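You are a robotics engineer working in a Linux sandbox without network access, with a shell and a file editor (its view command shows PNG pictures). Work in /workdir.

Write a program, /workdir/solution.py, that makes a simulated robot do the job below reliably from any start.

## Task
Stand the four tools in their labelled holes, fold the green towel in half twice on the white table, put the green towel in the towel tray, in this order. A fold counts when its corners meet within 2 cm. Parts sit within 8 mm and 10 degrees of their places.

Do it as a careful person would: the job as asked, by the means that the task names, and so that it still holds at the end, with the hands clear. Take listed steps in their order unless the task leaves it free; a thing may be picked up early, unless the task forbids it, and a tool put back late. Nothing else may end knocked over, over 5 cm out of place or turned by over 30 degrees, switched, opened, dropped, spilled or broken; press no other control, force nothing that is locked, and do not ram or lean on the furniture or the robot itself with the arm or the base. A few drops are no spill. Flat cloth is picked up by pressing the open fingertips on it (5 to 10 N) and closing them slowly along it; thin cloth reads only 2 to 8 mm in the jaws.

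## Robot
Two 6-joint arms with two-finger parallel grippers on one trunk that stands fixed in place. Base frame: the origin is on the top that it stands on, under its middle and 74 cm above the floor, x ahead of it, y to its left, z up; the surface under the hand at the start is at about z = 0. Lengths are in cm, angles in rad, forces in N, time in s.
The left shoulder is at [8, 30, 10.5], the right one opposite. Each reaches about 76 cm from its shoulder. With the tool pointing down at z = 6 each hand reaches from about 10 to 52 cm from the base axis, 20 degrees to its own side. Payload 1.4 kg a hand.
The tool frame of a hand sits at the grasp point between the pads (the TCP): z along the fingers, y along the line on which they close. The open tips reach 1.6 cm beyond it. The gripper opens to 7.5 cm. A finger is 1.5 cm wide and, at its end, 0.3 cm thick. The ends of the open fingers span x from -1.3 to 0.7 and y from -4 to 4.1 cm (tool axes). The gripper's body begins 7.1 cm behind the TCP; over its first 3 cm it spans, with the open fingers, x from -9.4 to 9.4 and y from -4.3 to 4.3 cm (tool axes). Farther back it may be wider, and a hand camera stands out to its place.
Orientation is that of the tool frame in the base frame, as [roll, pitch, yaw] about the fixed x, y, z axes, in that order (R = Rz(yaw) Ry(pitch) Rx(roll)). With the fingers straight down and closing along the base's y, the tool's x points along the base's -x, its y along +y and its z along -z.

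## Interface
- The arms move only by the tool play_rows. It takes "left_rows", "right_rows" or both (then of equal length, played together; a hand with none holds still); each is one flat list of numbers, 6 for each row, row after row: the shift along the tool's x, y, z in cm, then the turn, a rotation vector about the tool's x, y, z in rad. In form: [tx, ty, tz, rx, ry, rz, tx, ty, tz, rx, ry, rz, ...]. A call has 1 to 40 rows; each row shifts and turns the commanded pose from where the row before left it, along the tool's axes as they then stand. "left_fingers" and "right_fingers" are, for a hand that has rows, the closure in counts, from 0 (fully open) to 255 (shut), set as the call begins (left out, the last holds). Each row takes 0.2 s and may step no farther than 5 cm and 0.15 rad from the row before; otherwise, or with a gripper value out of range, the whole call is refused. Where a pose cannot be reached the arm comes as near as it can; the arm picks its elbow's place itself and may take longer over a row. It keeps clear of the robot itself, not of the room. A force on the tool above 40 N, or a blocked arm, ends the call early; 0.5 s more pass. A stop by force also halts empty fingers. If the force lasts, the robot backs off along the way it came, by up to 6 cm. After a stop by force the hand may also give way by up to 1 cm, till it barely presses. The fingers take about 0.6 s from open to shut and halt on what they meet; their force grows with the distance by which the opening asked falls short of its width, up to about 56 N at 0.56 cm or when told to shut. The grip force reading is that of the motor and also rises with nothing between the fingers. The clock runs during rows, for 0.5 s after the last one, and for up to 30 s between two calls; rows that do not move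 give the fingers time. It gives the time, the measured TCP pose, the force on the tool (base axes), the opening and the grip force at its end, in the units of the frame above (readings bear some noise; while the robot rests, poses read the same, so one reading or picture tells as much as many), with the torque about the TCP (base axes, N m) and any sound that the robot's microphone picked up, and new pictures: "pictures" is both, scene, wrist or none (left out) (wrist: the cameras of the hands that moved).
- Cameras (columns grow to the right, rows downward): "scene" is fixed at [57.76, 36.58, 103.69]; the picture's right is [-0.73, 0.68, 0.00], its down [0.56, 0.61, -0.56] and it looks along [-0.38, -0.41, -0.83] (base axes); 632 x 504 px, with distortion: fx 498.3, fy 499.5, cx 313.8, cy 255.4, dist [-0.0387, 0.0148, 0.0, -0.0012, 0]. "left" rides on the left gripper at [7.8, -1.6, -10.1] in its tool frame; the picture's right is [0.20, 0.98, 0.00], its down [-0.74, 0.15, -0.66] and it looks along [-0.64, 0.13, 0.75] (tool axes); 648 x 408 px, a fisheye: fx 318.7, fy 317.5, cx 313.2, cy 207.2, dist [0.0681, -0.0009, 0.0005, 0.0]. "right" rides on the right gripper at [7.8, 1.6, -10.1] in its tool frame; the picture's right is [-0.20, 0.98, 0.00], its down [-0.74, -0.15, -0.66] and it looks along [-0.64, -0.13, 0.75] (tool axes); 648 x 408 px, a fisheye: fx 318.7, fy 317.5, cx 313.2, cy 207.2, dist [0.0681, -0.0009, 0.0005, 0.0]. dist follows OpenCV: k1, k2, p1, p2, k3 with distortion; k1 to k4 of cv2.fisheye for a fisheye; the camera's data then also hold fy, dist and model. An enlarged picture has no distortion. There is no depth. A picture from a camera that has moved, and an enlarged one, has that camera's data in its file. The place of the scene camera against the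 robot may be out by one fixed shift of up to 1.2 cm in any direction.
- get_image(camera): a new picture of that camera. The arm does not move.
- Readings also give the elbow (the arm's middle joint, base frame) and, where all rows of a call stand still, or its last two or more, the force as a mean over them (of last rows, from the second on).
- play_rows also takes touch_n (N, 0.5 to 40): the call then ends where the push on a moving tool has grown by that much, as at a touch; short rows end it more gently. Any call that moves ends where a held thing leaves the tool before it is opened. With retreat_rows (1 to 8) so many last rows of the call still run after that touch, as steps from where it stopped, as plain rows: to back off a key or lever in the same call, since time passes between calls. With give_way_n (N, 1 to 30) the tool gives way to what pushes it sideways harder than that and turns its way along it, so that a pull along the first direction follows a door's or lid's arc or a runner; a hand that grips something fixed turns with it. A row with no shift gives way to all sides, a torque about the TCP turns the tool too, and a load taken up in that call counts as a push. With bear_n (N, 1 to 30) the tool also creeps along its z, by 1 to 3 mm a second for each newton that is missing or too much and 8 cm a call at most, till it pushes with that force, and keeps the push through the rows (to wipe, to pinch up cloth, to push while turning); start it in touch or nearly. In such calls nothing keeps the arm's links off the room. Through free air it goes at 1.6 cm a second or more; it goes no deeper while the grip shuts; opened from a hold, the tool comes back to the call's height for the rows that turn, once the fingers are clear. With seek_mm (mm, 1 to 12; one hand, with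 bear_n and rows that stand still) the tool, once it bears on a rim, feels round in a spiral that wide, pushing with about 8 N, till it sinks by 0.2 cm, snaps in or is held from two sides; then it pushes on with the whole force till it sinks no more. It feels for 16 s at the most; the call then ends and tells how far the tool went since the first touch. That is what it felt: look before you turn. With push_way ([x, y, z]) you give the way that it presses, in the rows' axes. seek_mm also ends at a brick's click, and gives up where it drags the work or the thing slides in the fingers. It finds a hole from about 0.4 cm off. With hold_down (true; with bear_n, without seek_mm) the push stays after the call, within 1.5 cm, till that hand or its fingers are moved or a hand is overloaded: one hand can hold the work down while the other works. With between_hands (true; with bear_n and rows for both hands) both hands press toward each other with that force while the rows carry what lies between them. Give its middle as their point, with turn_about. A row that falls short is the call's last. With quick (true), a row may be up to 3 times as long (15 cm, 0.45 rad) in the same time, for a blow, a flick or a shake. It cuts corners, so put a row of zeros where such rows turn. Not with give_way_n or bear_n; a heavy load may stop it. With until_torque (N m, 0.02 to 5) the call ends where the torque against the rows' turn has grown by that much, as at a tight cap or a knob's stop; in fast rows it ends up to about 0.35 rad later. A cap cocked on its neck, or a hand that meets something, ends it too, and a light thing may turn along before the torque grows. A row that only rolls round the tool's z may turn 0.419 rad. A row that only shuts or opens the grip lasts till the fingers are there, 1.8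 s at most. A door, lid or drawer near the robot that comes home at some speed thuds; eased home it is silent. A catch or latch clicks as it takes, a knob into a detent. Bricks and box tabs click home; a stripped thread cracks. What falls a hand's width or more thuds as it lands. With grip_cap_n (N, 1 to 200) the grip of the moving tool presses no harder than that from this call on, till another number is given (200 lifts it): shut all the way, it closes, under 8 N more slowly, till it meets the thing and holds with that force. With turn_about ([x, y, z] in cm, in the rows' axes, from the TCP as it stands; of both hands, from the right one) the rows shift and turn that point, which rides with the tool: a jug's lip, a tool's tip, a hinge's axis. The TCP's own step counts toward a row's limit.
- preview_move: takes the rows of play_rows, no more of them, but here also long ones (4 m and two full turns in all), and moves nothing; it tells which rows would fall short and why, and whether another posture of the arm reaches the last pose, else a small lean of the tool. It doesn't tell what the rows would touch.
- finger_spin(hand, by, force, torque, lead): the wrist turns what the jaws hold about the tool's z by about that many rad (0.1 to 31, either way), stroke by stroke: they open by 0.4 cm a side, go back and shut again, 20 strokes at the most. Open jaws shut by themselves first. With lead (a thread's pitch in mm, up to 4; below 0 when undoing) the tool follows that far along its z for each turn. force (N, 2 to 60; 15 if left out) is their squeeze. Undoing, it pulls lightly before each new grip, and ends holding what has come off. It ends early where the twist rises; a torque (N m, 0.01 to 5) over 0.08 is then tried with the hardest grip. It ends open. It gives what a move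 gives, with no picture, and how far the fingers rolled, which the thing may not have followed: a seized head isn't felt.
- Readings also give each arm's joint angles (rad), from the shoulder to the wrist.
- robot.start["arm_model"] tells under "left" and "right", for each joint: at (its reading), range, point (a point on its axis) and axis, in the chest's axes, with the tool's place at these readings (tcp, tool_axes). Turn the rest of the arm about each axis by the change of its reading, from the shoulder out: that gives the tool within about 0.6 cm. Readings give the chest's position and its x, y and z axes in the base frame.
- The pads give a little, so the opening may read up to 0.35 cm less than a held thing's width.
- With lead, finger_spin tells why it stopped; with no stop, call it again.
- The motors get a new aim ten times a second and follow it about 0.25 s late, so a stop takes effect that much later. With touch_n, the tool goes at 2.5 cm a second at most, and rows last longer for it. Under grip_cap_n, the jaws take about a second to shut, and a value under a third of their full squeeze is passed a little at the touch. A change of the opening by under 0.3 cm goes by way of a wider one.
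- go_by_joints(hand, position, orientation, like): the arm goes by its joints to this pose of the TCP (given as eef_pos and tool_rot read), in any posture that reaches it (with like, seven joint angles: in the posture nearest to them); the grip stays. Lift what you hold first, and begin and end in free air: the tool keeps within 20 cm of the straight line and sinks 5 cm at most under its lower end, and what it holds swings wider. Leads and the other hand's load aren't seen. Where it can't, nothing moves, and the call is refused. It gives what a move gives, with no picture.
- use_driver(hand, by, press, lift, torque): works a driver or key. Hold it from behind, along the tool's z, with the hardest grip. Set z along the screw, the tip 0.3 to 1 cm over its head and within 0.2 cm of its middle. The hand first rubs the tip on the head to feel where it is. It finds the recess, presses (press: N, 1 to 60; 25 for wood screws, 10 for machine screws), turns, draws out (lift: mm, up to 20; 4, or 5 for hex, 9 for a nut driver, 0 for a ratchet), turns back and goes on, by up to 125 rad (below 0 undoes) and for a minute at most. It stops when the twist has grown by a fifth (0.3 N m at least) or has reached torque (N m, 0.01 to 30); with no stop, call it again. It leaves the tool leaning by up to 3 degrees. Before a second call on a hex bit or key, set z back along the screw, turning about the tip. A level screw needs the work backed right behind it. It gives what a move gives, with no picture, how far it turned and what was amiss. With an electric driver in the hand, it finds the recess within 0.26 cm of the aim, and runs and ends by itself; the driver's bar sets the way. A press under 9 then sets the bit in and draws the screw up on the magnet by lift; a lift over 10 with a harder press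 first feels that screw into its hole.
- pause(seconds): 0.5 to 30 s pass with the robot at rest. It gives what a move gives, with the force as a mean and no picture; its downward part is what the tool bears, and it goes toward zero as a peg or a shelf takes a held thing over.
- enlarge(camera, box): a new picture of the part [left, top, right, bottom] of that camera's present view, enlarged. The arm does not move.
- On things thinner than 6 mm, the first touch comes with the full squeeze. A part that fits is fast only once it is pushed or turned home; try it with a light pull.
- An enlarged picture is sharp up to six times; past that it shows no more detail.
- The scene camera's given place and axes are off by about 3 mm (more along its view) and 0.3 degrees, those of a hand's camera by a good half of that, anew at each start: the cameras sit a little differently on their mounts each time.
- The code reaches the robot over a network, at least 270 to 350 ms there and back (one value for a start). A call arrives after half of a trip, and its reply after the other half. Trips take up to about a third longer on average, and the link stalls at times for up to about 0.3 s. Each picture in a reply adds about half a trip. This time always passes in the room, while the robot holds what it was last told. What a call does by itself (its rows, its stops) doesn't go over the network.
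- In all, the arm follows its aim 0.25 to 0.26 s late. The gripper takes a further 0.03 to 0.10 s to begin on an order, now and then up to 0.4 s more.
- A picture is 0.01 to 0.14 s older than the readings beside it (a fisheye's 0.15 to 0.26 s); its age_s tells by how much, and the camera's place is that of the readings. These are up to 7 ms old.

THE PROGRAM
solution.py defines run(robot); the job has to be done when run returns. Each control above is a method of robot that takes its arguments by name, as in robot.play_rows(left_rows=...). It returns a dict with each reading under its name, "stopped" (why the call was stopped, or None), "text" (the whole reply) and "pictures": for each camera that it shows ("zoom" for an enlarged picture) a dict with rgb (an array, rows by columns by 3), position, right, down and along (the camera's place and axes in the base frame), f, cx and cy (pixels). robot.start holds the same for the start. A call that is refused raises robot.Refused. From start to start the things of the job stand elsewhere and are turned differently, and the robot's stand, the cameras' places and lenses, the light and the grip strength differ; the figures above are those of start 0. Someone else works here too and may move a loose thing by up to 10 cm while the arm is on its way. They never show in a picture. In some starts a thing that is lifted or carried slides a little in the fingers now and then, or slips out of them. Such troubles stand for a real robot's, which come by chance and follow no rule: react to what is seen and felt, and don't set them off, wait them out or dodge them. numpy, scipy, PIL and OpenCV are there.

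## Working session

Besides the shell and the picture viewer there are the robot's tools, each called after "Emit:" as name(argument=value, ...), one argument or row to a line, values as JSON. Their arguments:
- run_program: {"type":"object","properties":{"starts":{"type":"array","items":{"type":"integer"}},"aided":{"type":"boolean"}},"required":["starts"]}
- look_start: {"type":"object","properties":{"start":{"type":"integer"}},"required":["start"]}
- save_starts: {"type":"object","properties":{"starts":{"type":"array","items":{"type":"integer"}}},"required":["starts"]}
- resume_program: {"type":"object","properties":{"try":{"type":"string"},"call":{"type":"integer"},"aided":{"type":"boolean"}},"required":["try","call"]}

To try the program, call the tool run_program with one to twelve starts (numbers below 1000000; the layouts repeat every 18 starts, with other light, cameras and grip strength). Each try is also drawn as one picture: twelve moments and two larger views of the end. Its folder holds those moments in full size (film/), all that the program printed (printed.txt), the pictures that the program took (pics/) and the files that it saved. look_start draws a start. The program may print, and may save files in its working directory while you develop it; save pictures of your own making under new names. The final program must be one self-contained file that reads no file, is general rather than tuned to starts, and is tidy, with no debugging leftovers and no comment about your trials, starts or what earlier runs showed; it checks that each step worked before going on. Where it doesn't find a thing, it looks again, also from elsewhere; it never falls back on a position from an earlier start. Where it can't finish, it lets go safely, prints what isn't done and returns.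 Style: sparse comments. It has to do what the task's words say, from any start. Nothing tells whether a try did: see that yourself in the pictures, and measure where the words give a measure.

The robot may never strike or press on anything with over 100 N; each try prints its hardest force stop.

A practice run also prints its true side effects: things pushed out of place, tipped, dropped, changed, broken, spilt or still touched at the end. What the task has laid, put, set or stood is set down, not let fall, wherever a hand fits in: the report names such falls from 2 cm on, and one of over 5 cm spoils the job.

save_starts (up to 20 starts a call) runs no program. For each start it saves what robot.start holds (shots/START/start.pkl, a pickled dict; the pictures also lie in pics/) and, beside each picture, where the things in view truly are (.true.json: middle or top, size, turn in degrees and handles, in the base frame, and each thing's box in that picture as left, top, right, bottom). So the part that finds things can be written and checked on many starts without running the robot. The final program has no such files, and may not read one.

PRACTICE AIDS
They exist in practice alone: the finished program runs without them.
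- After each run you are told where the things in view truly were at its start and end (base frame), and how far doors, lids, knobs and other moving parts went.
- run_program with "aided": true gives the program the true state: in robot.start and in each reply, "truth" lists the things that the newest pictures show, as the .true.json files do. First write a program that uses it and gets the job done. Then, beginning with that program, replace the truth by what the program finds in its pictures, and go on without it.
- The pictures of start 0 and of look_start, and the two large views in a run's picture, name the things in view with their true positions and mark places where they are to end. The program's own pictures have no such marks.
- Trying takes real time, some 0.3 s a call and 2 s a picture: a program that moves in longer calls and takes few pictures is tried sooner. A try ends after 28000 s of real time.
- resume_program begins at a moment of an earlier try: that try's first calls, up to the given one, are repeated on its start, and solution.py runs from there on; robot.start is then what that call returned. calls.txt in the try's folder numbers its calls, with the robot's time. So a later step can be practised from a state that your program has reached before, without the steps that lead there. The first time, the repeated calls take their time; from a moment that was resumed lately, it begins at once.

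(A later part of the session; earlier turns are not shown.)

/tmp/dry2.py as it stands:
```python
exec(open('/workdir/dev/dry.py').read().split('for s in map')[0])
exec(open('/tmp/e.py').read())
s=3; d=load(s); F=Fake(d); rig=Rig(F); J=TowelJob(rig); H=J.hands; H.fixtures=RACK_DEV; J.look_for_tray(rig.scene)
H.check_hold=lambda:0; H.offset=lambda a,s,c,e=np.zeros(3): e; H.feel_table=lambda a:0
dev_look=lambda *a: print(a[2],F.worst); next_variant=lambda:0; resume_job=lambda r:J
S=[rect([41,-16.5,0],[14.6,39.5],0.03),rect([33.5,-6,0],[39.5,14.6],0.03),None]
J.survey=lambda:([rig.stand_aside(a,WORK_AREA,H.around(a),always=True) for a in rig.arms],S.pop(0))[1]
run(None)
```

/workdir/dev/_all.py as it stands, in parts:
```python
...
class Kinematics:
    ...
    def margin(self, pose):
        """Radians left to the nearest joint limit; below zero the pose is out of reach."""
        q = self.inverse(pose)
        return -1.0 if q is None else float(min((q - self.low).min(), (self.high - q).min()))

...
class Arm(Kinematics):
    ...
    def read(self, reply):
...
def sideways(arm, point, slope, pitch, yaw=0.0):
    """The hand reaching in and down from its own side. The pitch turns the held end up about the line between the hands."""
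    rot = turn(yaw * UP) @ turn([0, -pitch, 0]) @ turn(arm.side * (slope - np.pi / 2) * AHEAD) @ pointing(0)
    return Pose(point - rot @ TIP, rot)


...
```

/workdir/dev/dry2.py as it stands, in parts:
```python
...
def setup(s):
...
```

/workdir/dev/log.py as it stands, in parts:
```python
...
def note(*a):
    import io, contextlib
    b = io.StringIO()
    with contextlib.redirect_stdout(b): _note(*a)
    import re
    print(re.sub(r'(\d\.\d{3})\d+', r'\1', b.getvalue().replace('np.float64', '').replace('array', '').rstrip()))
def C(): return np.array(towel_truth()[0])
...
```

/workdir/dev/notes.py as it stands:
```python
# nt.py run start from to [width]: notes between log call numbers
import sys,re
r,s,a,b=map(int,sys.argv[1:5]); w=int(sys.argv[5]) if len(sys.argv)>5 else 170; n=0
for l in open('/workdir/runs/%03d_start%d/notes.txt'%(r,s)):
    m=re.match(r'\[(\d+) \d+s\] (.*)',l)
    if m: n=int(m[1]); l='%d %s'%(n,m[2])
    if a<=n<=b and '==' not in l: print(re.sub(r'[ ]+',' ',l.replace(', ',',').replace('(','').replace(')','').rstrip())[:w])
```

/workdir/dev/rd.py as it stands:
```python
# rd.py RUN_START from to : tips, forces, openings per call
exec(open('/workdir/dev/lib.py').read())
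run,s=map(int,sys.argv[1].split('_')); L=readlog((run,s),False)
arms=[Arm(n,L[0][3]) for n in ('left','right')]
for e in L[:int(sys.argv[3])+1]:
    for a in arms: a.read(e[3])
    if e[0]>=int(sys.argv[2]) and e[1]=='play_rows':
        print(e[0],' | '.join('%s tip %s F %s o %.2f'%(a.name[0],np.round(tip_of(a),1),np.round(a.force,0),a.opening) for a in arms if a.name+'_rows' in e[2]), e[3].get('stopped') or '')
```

View /workdir/v/m.png

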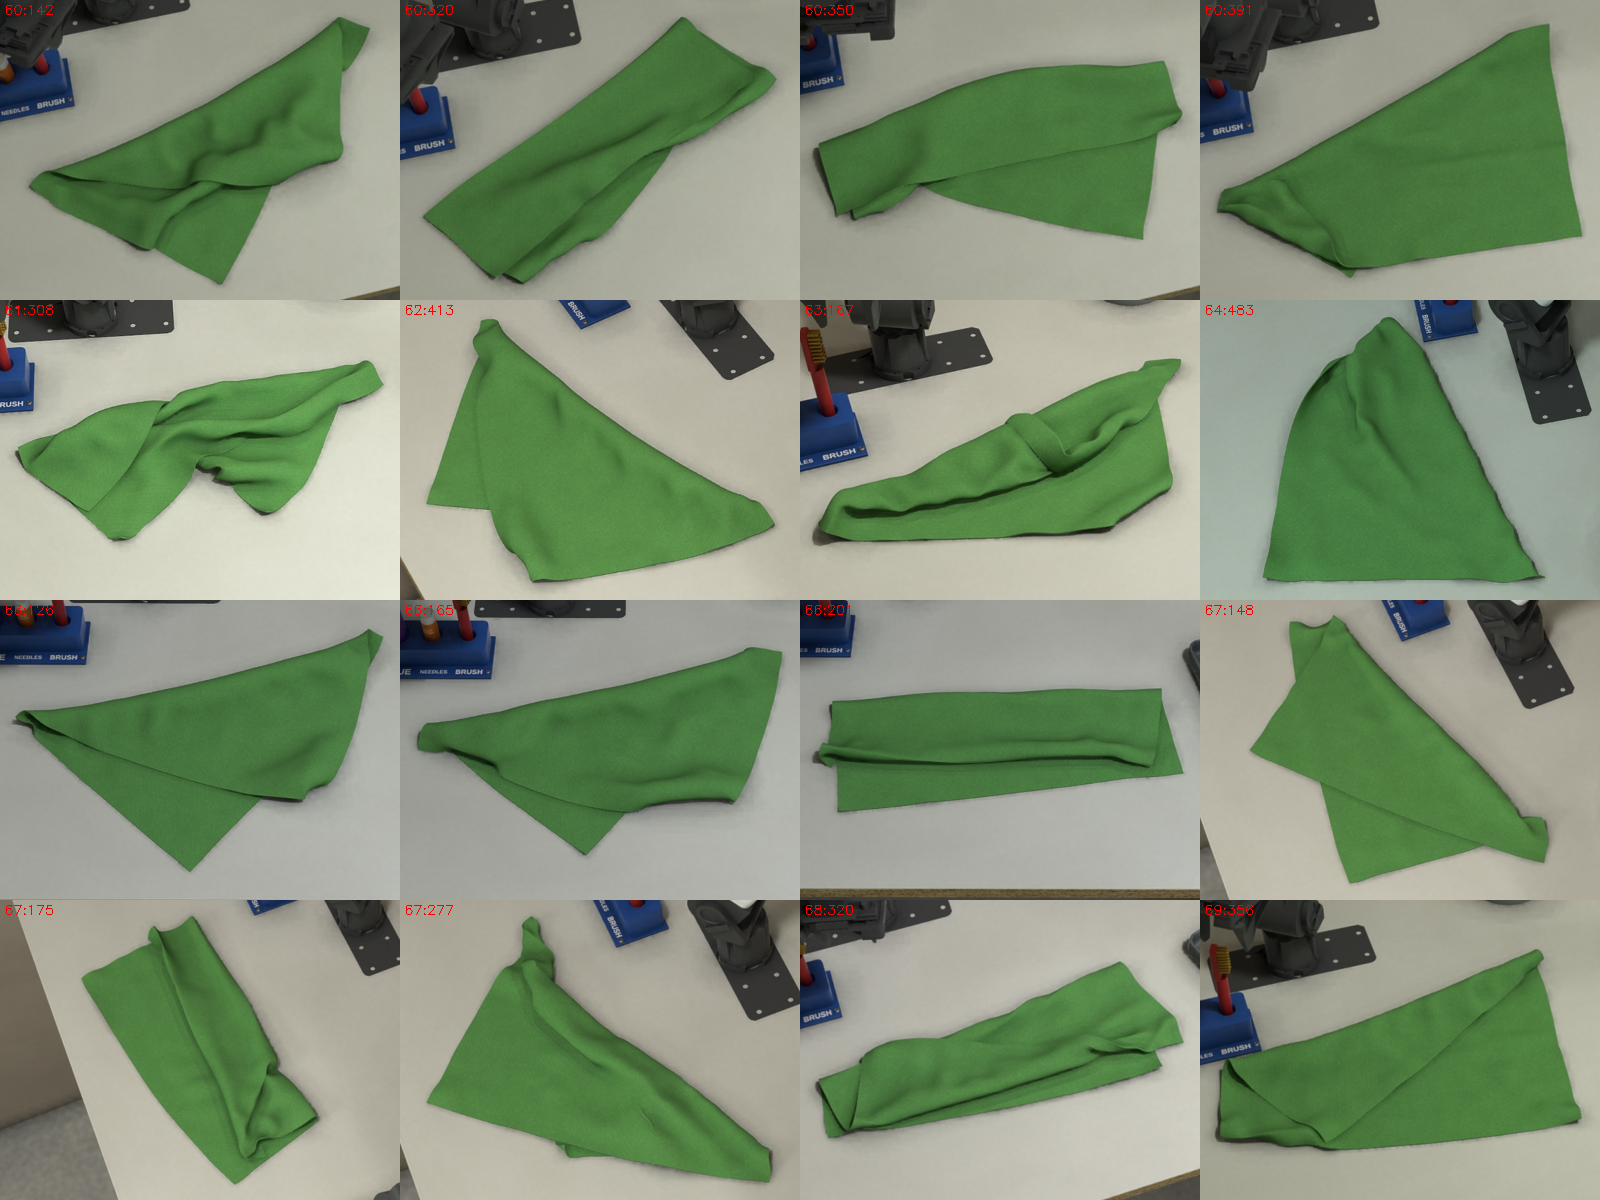

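```bash
cd /workdir && for s in $(seq 60 71); do python3 dev/notes.py 67 $s 0 999 150 | grep " span " | sed "s/^/$s: /"; done
```

```text
60: 134 span 45.707 [[47.0,-23.7,2.1],[53.5,-37.8,26.2],[42.6,-5.1,20.8],[39.8,5.7,26.4]]
60: 312 span 45.124 [[57.1,-30.3,20.8],[49.4,-28.1,13.4],[38.0,4.8,30.4],[39.4,2.8,29.5]]
60: 383 span 45.193 [[44.3,-6.3,5.7],[40.9,4.4,26.4],[49.6,-27.3,10.2],[50.9,-32.0,28.0]]
61: 118 span 45.642 [[52.3,-23.1,4.4],[53.5,-38.7,28.8],[43.6,-6.7,14.3],[39.9,6.6,26.9]]
61: 300 span 44.479 [[53.9,-31.5,21.3],[51.6,-28.4,16.0],[38.8,4.2,29.9],[42.9,-11.2,7.1]]
61: 349 span 40.546 [[38.6,1.3,33.1],[38.8,0.2,32.5],[53.1,-34.5,27.6],[52.6,-22.3,7.1]]
62: 135 span 45.551 [[40.5,5.6,26.7],[45.4,-5.6,6.4],[55.8,-35.2,25.8],[52.2,-28.1,9.8]]
62: 361 span 45.397 [[49.9,-29.9,14.1],[52.7,-38.8,20.5],[45.7,-9.0,2.7],[40.1,4.5,27.9]]
62: 405 span 45.389 [[41.4,-11.1,3.5],[40.2,5.5,26.8],[46.1,-22.7,3.3],[52.9,-37.1,27.0]]
63: 159 span 45.08 [[52.8,-37.0,25.3],[41.4,-15.8,26.7],[38.7,5.5,29.4],[43.0,-11.6,9.8]]
64: 127 span 45.644 [[39.8,6.1,27.6],[44.1,-5.4,10.4],[56.3,-36.1,27.6],[51.1,-28.3,11.2]]
64: 475 span 44.739 [[51.1,-30.1,25.9],[50.7,-32.4,18.0],[38.1,2.3,30.8],[46.8,-9.2,7.7]]
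64: 516 span 45.359 [[40.0,5.7,27.5],[44.2,-12.1,4.9],[53.2,-38.4,29.0],[48.3,-24.9,6.9]]
66: 118 span 45.721 [[52.0,-23.2,3.1],[53.7,-38.5,27.6],[44.0,-8.5,7.8],[39.7,5.2,27.4]]
66: 157 span 45.341 [[41.0,-10.8,3.7],[39.4,5.2,28.1],[48.5,-22.3,6.8],[53.5,-38.7,27.7]]
66: 295 span 42.006 [[50.6,-28.0,27.7],[51.8,-31.8,21.2],[38.6,3.9,29.4],[37.4,2.3,32.4]]
67: 140 span 45.532 [[39.8,5.5,27.1],[42.8,-3.5,10.1],[54.9,-37.6,23.9],[51.3,-27.6,9.3]]
67: 214 span 44.772 [[48.2,-31.5,21.2],[50.4,-31.2,17.8],[39.2,2.2,28.8],[45.4,-11.1,5.1]]
67: 269 span 45.323 [[40.2,5.1,26.5],[42.7,-10.7,8.9],[52.8,-39.9,28.6],[48.2,-26.4,4.2]]
68: 128 span 45.12 [[50.2,-20.4,5.4],[53.7,-38.1,28.2],[39.6,-10.2,7.4],[37.9,5.2,31.5]]
68: 291 span 43.506 [[39.4,4.2,29.0],[48.2,-9.4,6.1],[50.6,-30.5,20.3],[51.5,-29.8,15.1]]
68: 349 span 45.661 [[49.2,-23.5,6.5],[55.1,-39.1,26.0],[43.1,-8.5,6.0],[38.5,6.5,28.5]]
69: 142 span 45.613 [[49.1,-19.9,5.3],[53.9,-38.3,27.0],[40.8,-9.9,5.4],[38.7,6.0,29.5]]
69: 291 span 38.866 [[39.9,-7.4,9.7],[36.8,0.5,33.9],[48.4,-30.5,17.5],[50.1,-28.9,14.4]]
69: 348 span 44.655 [[49.7,-30.0,15.3],[50.0,-41.2,20.5],[45.8,-5.5,5.6],[39.8,5.5,27.6]]
70: 122 span 45.336 [[40.5,6.7,26.7],[44.8,-7.5,5.3],[56.4,-36.9,26.7],[52.3,-27.2,10.5]]
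70: 467 span 44.92 [[54.8,-28.7,16.0],[50.4,-33.3,21.1],[51.4,-8.4,7.6],[39.4,3.5,29.7]]
71: 136 span 45.747 [[40.5,5.6,26.3],[43.9,-4.4,7.9],[56.4,-36.7,24.4],[51.5,-27.7,9.1]]
```

```bash
cd /workdir && for a in "62 173 325" "68 169 237" "69 184 243" "70 366 425"; do set -- $a; echo "== $1"; python3 dev/notes.py 67 $1 $2 $3 210 | grep -v "match\|shoved\|around\|opened\|felt\|flaps"; done;  python3 dev/lm.py 4 400 67_62 173 220 232 312 325 67_68 169 216 228 67_69 184 231 243 67_70 162 366 413 425 67_64 165
```

```text
== 62
173 689 [[26.9,-40.4],73,[32.4,-40.4],114,[44.3,-37.5],92,[39.4,1.4],95,[25.4,-0.6],114] [[34.4,-0.4,0.3],[39.7,1.4,0.1],[44.6,-37.5,0.6],[34.5,-39.2,0.3]],0.59,3.2
173 end [39.73 1.74 0. ] [ 44.73 -37.72 0. ] [[34.4,-0.4,0.3],[39.7,1.4,0.1],[44.6,-37.5,0.6],[34.5,-39.2,0.3]]
188 end [52.53 1.55 0. ] [ 52.09 -38.21 0. ] [[47.3,-0.2,0.3],[52.3,1.3,-0.7],[52.2,-38.1,-2.1],[42.9,-38.4,0.2]]
212 gripped [0.14,0.2] [[-1.11,-3.01,-0.11],[-0.66, 2.1 , 0.28]] 34.651
214 clamped [[51.4,-1.5,-0.6],[51.4,-36.1,0.1]] [[47.6,-0.2,0.3],[53.0,0.4,0.6],[51.7,-35.9,0.2],[44.4,-38.7,0.2]]
215 hanging [] [[46.3,0.9,0.1],[53.3,0.0,27.2],[54.4,-35.9,25.7],[48.7,-38.2,0.1]]
216 drawn in [] [[47.3,0.7,0.1],[31.8,0.2,13.7],[31.0,-36.1,12.9],[45.9,-38.7,0.1]]
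217 746 [[25.5,-39.9],124,[30.3,-43.0],101,[45.4,-38.3],96,[46.9,0.6],92,[30.2,-1.9],74,[25.6,-15.5],120] [[47.3,0.7,0.1],[31.8,0.2,13.7],[31.0,-36.1,12.9],[45.9,-38.7,0.1]],0.62,13.9
217 lower [[47.21, 0.8 , 0. ],[ 45.6 ,-38.69, 0. ]]
222 low [[45.9,-2.0,1.4],[44.7,-36.8,1.7]] [[47.2,0.7,0.1],[47.5,-0.5,2.7],[45.1,-36.7,2.0],[46.0,-38.8,0.1]]
 ! 226 None ['right hand out of reach,approached as far as the arm can: row 10 row 10: joint 4 at its end 1 is at the shoulder; short by 0.9 cm and 0.0 rad']
232 752 [[12.2,-53.7],55,[34.0,-46.2],97,[44.9,-8.7],90,[33.7,-6.0],115] [[45.4,-8.8,0.1],[43.7,-17.9,0.2],[17.8,-38.3,17.2],[34.4,-46.7,0.1]],0.57,17.2
232 strip? [19.44 53.34 0. ] 0.725 [-1.7,-9.1, 0.1],[-16.6, 8.4, 17.1],[-11. ,-37.9, 0. ],'max 40.4 43.9'
232 end [45.13 -8.77 0. ] [ 34.23 -46.35 0. ] [[45.4,-8.8,0.1],[43.7,-17.9,0.2],[17.8,-38.3,17.2],[34.4,-46.7,0.1]]
249 end [50.52 0.77 0. ] [ 52.14 -38.85 0. ] [[51.0,1.1,-2.9],[53.7,-7.9,-2.0],[32.8,-40.7,0.1],[52.1,-38.7,-1.2]]
265 end [51.04 1.13 0. ] [ 52.07 -38.48 0. ] [[50.8,0.8,-4.5],[53.9,-8.3,-4.0],[32.6,-39.7,0.1],[51.9,-38.5,-0.9]]
282 end [51.84 0.84 0. ] [ 52.13 -38.56 0. ] [[50.6,0.4,-5.6],[53.2,-8.6,-5.3],[32.2,-39.1,0.1],[51.8,-38.5,-0.8]]
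306 gripped [0.24,0.21] [[-0.09,-3.15,-0.08],[-0.73, 2.17, 0.26]] 34.084
308 clamped [[51.8,-2.3,-0.1],[51.4,-36.4,-0.5]] [[50.6,-2.8,-2.2],[54.5,-8.3,-5.3],[32.6,-38.8,0.1],[51.9,-37.3,0.7]]
309 hanging [] [[54.9,-3.0,22.6],[55.1,1.7,2.7],[45.5,-35.5,1.2],[54.0,-37.3,26.9]]
310 drawn in [] [[30.5,-2.8,9.4],[43.8,3.9,0.1],[49.2,-35.2,0.1],[30.8,-37.2,14.0]]
311 781 [[25.1,-40.1],126,[30.4,-43.5],102,[48.7,-35.1],92,[43.6,3.8],96,[30.0,-2.9],82,[25.3,-16.8],125] [[30.5,-2.8,9.4],[43.8,3.9,0.1],[49.2,-35.2,0.1],[30.8,-37.2,14.0]],0.64,14.0
311 lower [[44.76,-5.4 , 0. ],[ 49.17,-34.76, 0. ]]
316 low [[44.5,-3.6,1.4],[48.2,-37.6,1.6]] [[42.6,-3.6,0.8],[42.5,3.1,0.1],[50.8,-35.7,0.0],[48.7,-38.5,2.9]]
 ! 320 None ['right hand out of reach,approached as far as the arm can: row 6 row 6: joint 4 at its end 1 is at the shoulder; short by 0.7 cm and 0.0 rad']
325 569 [[35.3,-39.2],88,[47.1,-38.9],108,[50.6,-35.1],108,[45.7,-2.1],118,[42.2,3.0],97,[32.6,0.9],104] [[43.0,-3.8,1.0],[42.5,3.1,0.1],[50.8,-35.7,0.0],[48.2,-39.0,0.1]],0.5,2.5
325 strip? [15.85 42.57 0. ] 0.843 [-0.5, 6.9,-0.9],[ 2.6, 3.3,-0.1],[ 5.2,-35.2, -0.9],'max 42.5 42.5'
== 68
169 685 [[27.4,-37.6],99,[46.2,-35.5],96,[40.2,2.9],91,[27.7,-2.0],115] [[35.2,-37.2,0.4],[46.4,-35.7,0.3],[40.3,3.3,0.1],[32.8,0.6,2.0]],0.59,3.3
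169 end [40.55 3.23 0. ] [ 46.63 -35.6 0. ] [[35.2,-37.2,0.4],[46.4,-35.7,0.3],[40.3,3.3,0.1],[32.8,0.6,2.0]]
186 end [52.53 1.46 0. ] [ 52.14 -37.88 0. ] [[42.1,-38.0,0.4],[52.3,-37.7,-2.2],[51.4,1.4,-0.9],[42.8,-1.0,2.1]]
210 gripped [0.17,0.28] [[-1.2 ,-3.22,-0.02],[-0.52, 2.87,-0.05]] 33.243
212 clamped [[51.3,-1.8,-0.6],[51.6,-35.0,-0.4]] [[43.0,-38.6,0.3],[51.5,-35.3,-0.3],[52.0,0.4,0.6],[43.2,-1.1,2.1]]
213 hanging [] [[46.4,-39.9,1.9],[53.5,-35.2,26.2],[53.1,-0.1,26.3],[44.2,-2.9,0.1]]
214 drawn in [] [[44.1,-42.1,0.1],[30.6,-35.5,12.3],[30.6,0.3,12.9],[50.4,-3.7,1.0]]
215 1012 [[25.1,-39.3],111,[44.1,-41.8],93,[50.1,-3.9],101,[25.5,3.6],93,[21.0,-36.4],63] [[44.1,-42.1,0.1],[30.6,-35.5,12.3],[30.6,0.3,12.9],[50.4,-3.7,1.0]],0.67,14.2
215 lower [[50.65,-3.7 , 0. ],[ 45.26,-33.11, 0. ]]
220 low [[49.0,-2.0,1.4],[44.4,-35.2,1.3]] [[43.0,-41.2,0.1],[44.4,-35.6,1.5],[49.5,-0.1,2.6],[52.7,-3.4,-0.3]]
228 597 [[31.3,-38.0],99,[42.9,-41.0],96,[52.8,-3.7],95,[48.5,0.5],110,[37.3,0.8],99] [[43.0,-41.2,0.1],[44.8,-35.5,0.3],[49.5,0.2,0.1],[52.7,-3.4,-0.3]],0.51,1.9
228 strip? [16.21 42. 0. ] 0.877 [1.8,5.7,0.2],[-3.2, 3.6, 0.4],[ 9.7,37.8,-0.4],'max 41.9 41.9'
Trying again: the towel is out of reach
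236 597 [[31.3,-38.0],100,[42.8,-41.1],96,[52.8,-3.8],97,[48.4,0.4],113,[37.3,0.9],98] [[43.0,-41.2,0.1],[44.8,-35.5,0.3],[49.5,0.2,0.1],[52.7,-3.4,-0.3]],0.51,1.9
== 69
184 720 [[26.8,-37.0],99,[46.1,-35.8],92,[42.4,3.3],95,[30.2,2.1],107] [[34.8,-37.0,0.2],[46.3,-36.0,0.1],[42.7,3.5,0.1],[33.8,0.4,2.9]],0.6,3.6
184 end [42.8 3.43 0. ] [ 46.4 -35.87 0. ] [[34.8,-37.0,0.2],[46.3,-36.0,0.1],[42.7,3.5,0.1],[33.8,0.4,2.9]]
201 end [51.87 1.86 0. ] [ 52.31 -37.76 0. ] [[41.9,-38.2,0.2],[51.2,-37.8,-2.8],[51.5,1.7,-0.1],[43.0,-1.6,2.5]]
225 gripped [0.14,0.17] [[-0.49,-2.69, 0.38],[-0.76, 2.53, 0.09]] 34.4
227 clamped [[51.4,-0.8,-0.1],[51.6,-35.2,-0.5]] [[43.1,-38.9,0.2],[50.7,-37.1,-2.3],[51.7,0.8,0.8],[43.2,-1.5,2.7]]
228 hanging [] [[48.2,-40.0,1.7],[53.9,-36.6,23.5],[53.0,0.5,26.5],[46.9,-1.7,0.1]]
229 drawn in [] [[43.3,-41.2,0.1],[28.5,-37.1,10.7],[30.5,0.7,13.4],[49.4,-2.6,0.1]]
230 1176 [[17.4,-33.2],110,[19.6,-36.5],106,[43.1,-40.9],94,[49.2,-2.8],98,[20.8,5.9],101] [[43.3,-41.2,0.1],[28.4,-37.0,10.8],[30.5,0.7,13.4],[49.4,-2.6,0.1]],0.64,13.6
230 lower [[49.48,-2.68, 0. ],[ 45.02,-29.96, 0. ]]
235 low [[48.8,0.7,1.7],[44.0,-33.6,1.4]] [[41.4,-39.6,0.1],[41.1,-34.7,0.4],[48.9,2.1,2.6],[52.0,-1.7,0.1]]
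243 604 [[30.5,-35.8],100,[41.3,-39.1],98,[52.1,-1.7],92,[47.7,3.1],100,[36.4,3.8],94] [[41.4,-39.4,0.1],[41.4,-34.7,0.6],[48.5,2.9,0.7],[52.2,-1.7,0.2]],0.51,2.0
243 strip? [16.81 42.67 0. ] 0.842 [0. ,4.7,0.5],[-3.7, 4.6, 0.5],[10.8,37.7, 0.1],'max 42.9 42.9'
== 70
366 721 [[33.3,-38.1],93,[52.3,-37.5],99,[51.5,0.6],96,[35.7,0.4],96] [[46.2,-1.4,0.3],[51.4,0.7,0.1],[51.9,-38.1,-0.3],[41.0,-38.0,0.3]],0.61,2.7
366 end [51.83 0.94 0. ] [ 52.91 -37.75 0. ] [[46.2,-1.4,0.3],[51.4,0.7,0.1],[51.9,-38.1,-0.3],[41.0,-38.0,0.3]]
383 end [51.8 0.91 0. ] [ 52.76 -37.68 0. ] [[46.2,-1.4,0.3],[51.4,0.6,0.1],[51.9,-38.1,-0.2],[40.9,-38.1,0.3]]
407 gripped [0.15,0.18] [[-0.62,-3.29, 0.66],[-1.08, 2.53, 0.31]] 32.768
409 clamped [[51.2,-2.4,0.0],[51.7,-35.2,0.4]] [[46.5,-1.4,0.4],[51.9,-0.4,0.6],[52.4,-36.7,2.0],[41.9,-38.7,0.3]]
410 hanging [] [[44.6,-0.4,0.2],[53.5,-0.8,26.1],[53.1,-36.4,27.7],[46.4,-39.3,0.1]]
411 drawn in [] [[38.7,-0.3,0.3],[30.9,-0.4,13.0],[31.2,-36.9,14.6],[35.9,-39.6,0.1]]
412 952 [[21.8,-43.2],93,[41.5,-39.9],98,[44.4,-1.1],93,[23.1,0.5],118,[20.2,-1.7],108] [[38.7,-0.3,0.3],[30.9,-0.4,13.0],[31.2,-36.9,14.6],[35.9,-39.6,0.1]],0.51,14.6
412 lower [[44.62,-0.74, 0. ],[ 41.71,-40.2 , 0. ]]
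417 low [[43.9,-4.5,2.1],[40.4,-37.1,1.7]] [[37.3,-0.9,0.1],[44.5,-2.6,2.6],[41.0,-38.9,3.4],[36.2,-39.9,0.1]]
425 471 [[30.9,-40.6],88,[41.7,-40.4],111,[43.0,-1.0],106,[32.8,-0.7],93] [[37.3,-0.9,0.1],[44.4,-2.3,1.5],[40.9,-40.8,1.4],[36.2,-39.9,0.1]],0.41,1.8
425 strip? [12.1 40.5 0. ] 0.96 [ 7.1,-1.4, 1.4],[ 4.7,-0.9, 1.3],[ -1.1,-39. , 0. ],'max 40.1 40.1'
```

View /workdir/v/m.png

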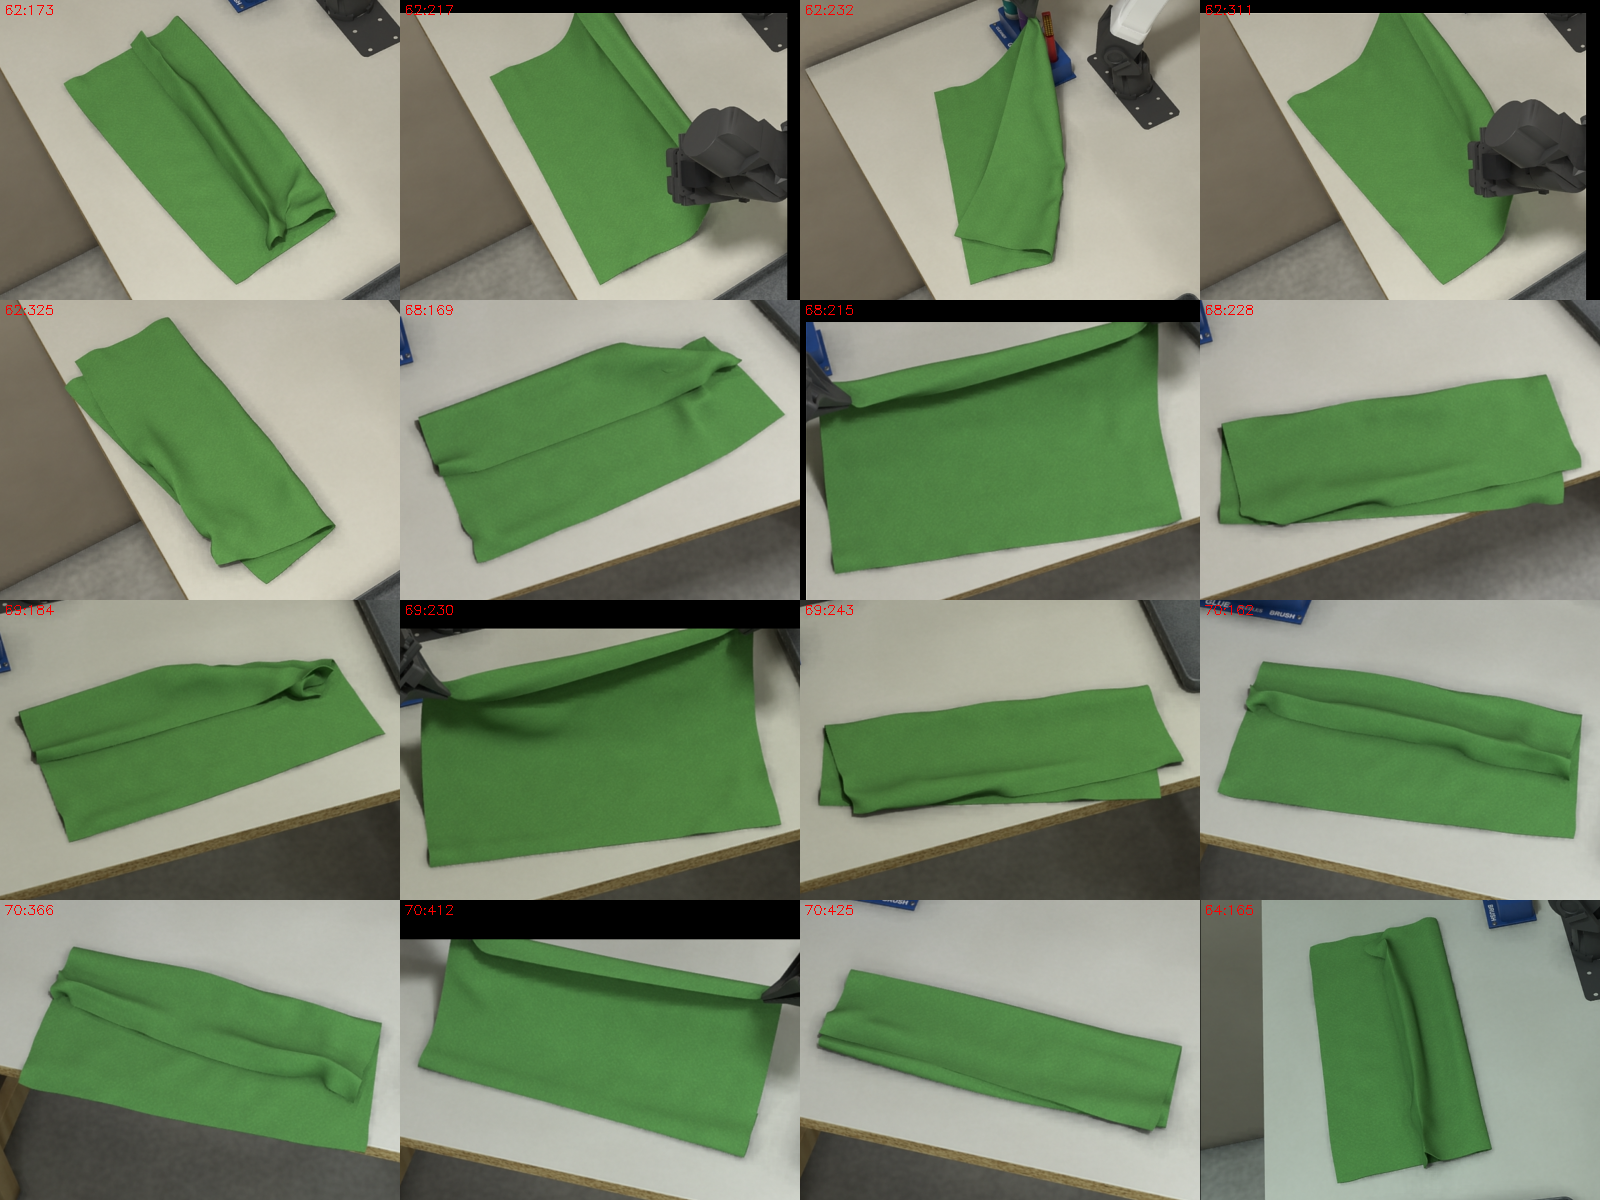

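```bash
cd /workdir && python3 dev/rd.py 67_62 221 236 | cut -c1-220; python3 dev/rd.py 67_64 184 192 | cut -c1-220; cat > /tmp/r.py <<'E'
import sys; sys.argv=['x']
exec(open('/workdir/dev/dry2.py').read())
setup(3)
def slope(arm,p,pitch):
    for s in np.arange(0.3,1.5,0.04):
        if arm.margin(sideways(arm,np.array(p,float),s,pitch))>0.1: return round(s,2)
for L,ys in ((28,(-1.3,-35.7)),(39,(-1,-11))):
  for pitch in (1.3,1.5):
    for x in (53,55,57,59):
        print(L,pitch,x,[(z,slope(rig.left,[x,ys[0],z],pitch),slope(rig.right,[x,ys[1],z],pitch)) for z in (L-12,L-6,L-1,L+1,L+3)])
E
python3 /tmp/r.py | sed 's/np.float64//g'
```

```text
223 l tip [45.9 -2.   1.4] F [-2.  0. -0.] o 1.38 | r tip [ 44.9 -36.8   1.8] F [-0. -0.  0.] o 1.39 
226 l tip [45.8  2.2  5.5] F [-0. -0. -1.] o 1.38 | r tip [ 45.4 -40.6   5.4] F [ 2. -1. -0.] o 1.39 
227 l tip [21.7 30.1 16.5] F [ 1. -1.  1.] o 1.38 
228 r tip [ 20.  -35.7  17.4] F [ 0. -0.  0.] o 1.40 
230 r tip [ 18.5 -38.7  16.5] F [ 0. -1.  2.] o 1.39 
233 l tip [ 33.9 -14.    4.7] F [ 2. -2.  1.] o 7.39 
234 r tip [ 27.9 -35.9   4.9] F [-0.  1. -0.] o 7.44 
185 l tip [43.2 -7.4  2.1] F [ 2. -4.  1.] o 7.38 | r tip [ 41.4 -29.7   1.1] F [2. 0. 1.] o 7.39 
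186 l tip [43.1 -7.1  1.5] F [ 1. -1.  1.] o 7.38 | r tip [ 41.4 -29.9   1.5] F [ 2. -0. -1.] o 7.39 
187 l tip [43.  -7.1  1.4] F [ 5. -5.  0.] o 7.38 | r tip [ 41.3 -29.9   1.5] F [1. 0. 0.] o 7.39 
188 l tip [43.  -7.3  1.8] F [ 4. -5.  1.] o 7.38 | r tip [ 41.3 -29.9   1.5] F [ 2. -1.  0.] o 7.39 
189 l tip [43.5 -7.6  0.3] F [-1.  1.  5.] o 7.38 | r tip [ 41.2 -29.9   0.2] F [2. 1. 8.] o 7.36 
190 l tip [43.6 -7.6  0.3] F [-4.  3.  4.] o 7.38 | r tip [ 41.2 -29.9   0.2] F [-2.  1.  8.] o 7.35 
191 l tip [43.7 -7.6  0.3] F [-4.  4.  4.] o 7.38 | r tip [ 41.3 -29.9   0.2] F [-3.  1.  8.] o 7.35 
192 l tip [44.4 -7.9  1.8] F [-5.  4. -1.] o 7.38 | r tip [ 42.1 -30.    0.6] F [ 1.  0. -0.] o 7.38 
28 1.3 53 [(16, (0.3), (0.54)), (22, (0.3), (0.54)), (27, (0.3), (0.62)), (29, (0.3), (0.62)), (31, (0.3), (0.66))]
28 1.3 55 [(16, (0.3), (0.54)), (22, (0.3), (0.58)), (27, (0.3), (0.62)), (29, (0.3), (0.66)), (31, (0.3), (0.7))]
28 1.3 57 [(16, (0.3), (0.54)), (22, (0.3), (0.58)), (27, (0.3), (0.66)), (29, (0.3), (0.7)), (31, (0.3), (0.74))]
28 1.3 59 [(16, (0.3), (0.54)), (22, (0.3), (0.58)), (27, (0.3), (0.7)), (29, (0.3), (0.74)), (31, (0.42), (0.82))]
28 1.5 53 [(16, (0.3), (0.66)), (22, (0.3), (0.66)), (27, (0.3), (0.66)), (29, (0.3), (0.66)), (31, (0.3), (0.66))]
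28 1.5 55 [(16, (0.3), (0.62)), (22, (0.3), (0.62)), (27, (0.3), (0.62)), (29, (0.3), (0.62)), (31, (0.3), (0.62))]
28 1.5 57 [(16, (0.3), (0.62)), (22, (0.3), (0.62)), (27, (0.3), (0.62)), (29, (0.3), (0.62)), (31, (0.3), (0.62))]
28 1.5 59 [(16, (0.3), (0.62)), (22, (0.3), (0.62)), (27, (0.3), (0.62)), (29, (0.3), (0.62)), (31, (0.3), (0.62))]
39 1.3 53 [(27, (0.3), (0.3)), (33, (0.3), (0.3)), (38, (0.42), (0.3)), (40, None, (0.5)), (42, None, (0.9))]
39 1.3 55 [(27, (0.3), (0.3)), (33, (0.3), (0.3)), (38, None, (0.46)), (40, None, (0.74)), (42, None, None)]
39 1.3 57 [(27, (0.3), (0.3)), (33, (0.34), (0.3)), (38, None, (0.66)), (40, None, None), (42, None, None)]
39 1.3 59 [(27, (0.3), (0.3)), (33, (0.58), (0.42)), (38, None, (1.02)), (40, None, None), (42, None, None)]
39 1.5 53 [(27, (0.3), (0.3)), (33, (0.3), (0.3)), (38, (0.3), (0.3)), (40, (0.34), (0.3)), (42, (0.5), (0.34))]
39 1.5 55 [(27, (0.3), (0.3)), (33, (0.3), (0.3)), (38, (0.34), (0.3)), (40, (0.46), (0.34)), (42, (0.7), (0.46))]
39 1.5 57 [(27, (0.3), (0.3)), (33, (0.3), (0.3)), (38, (0.46), (0.34)), (40, (0.66), (0.46)), (42, None, (0.62))]
39 1.5 59 [(27, (0.3), (0.3)), (33, (0.3), (0.3)), (38, (0.66), (0.46)), (40, None, (0.58)), (42, None, (0.78))]
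```

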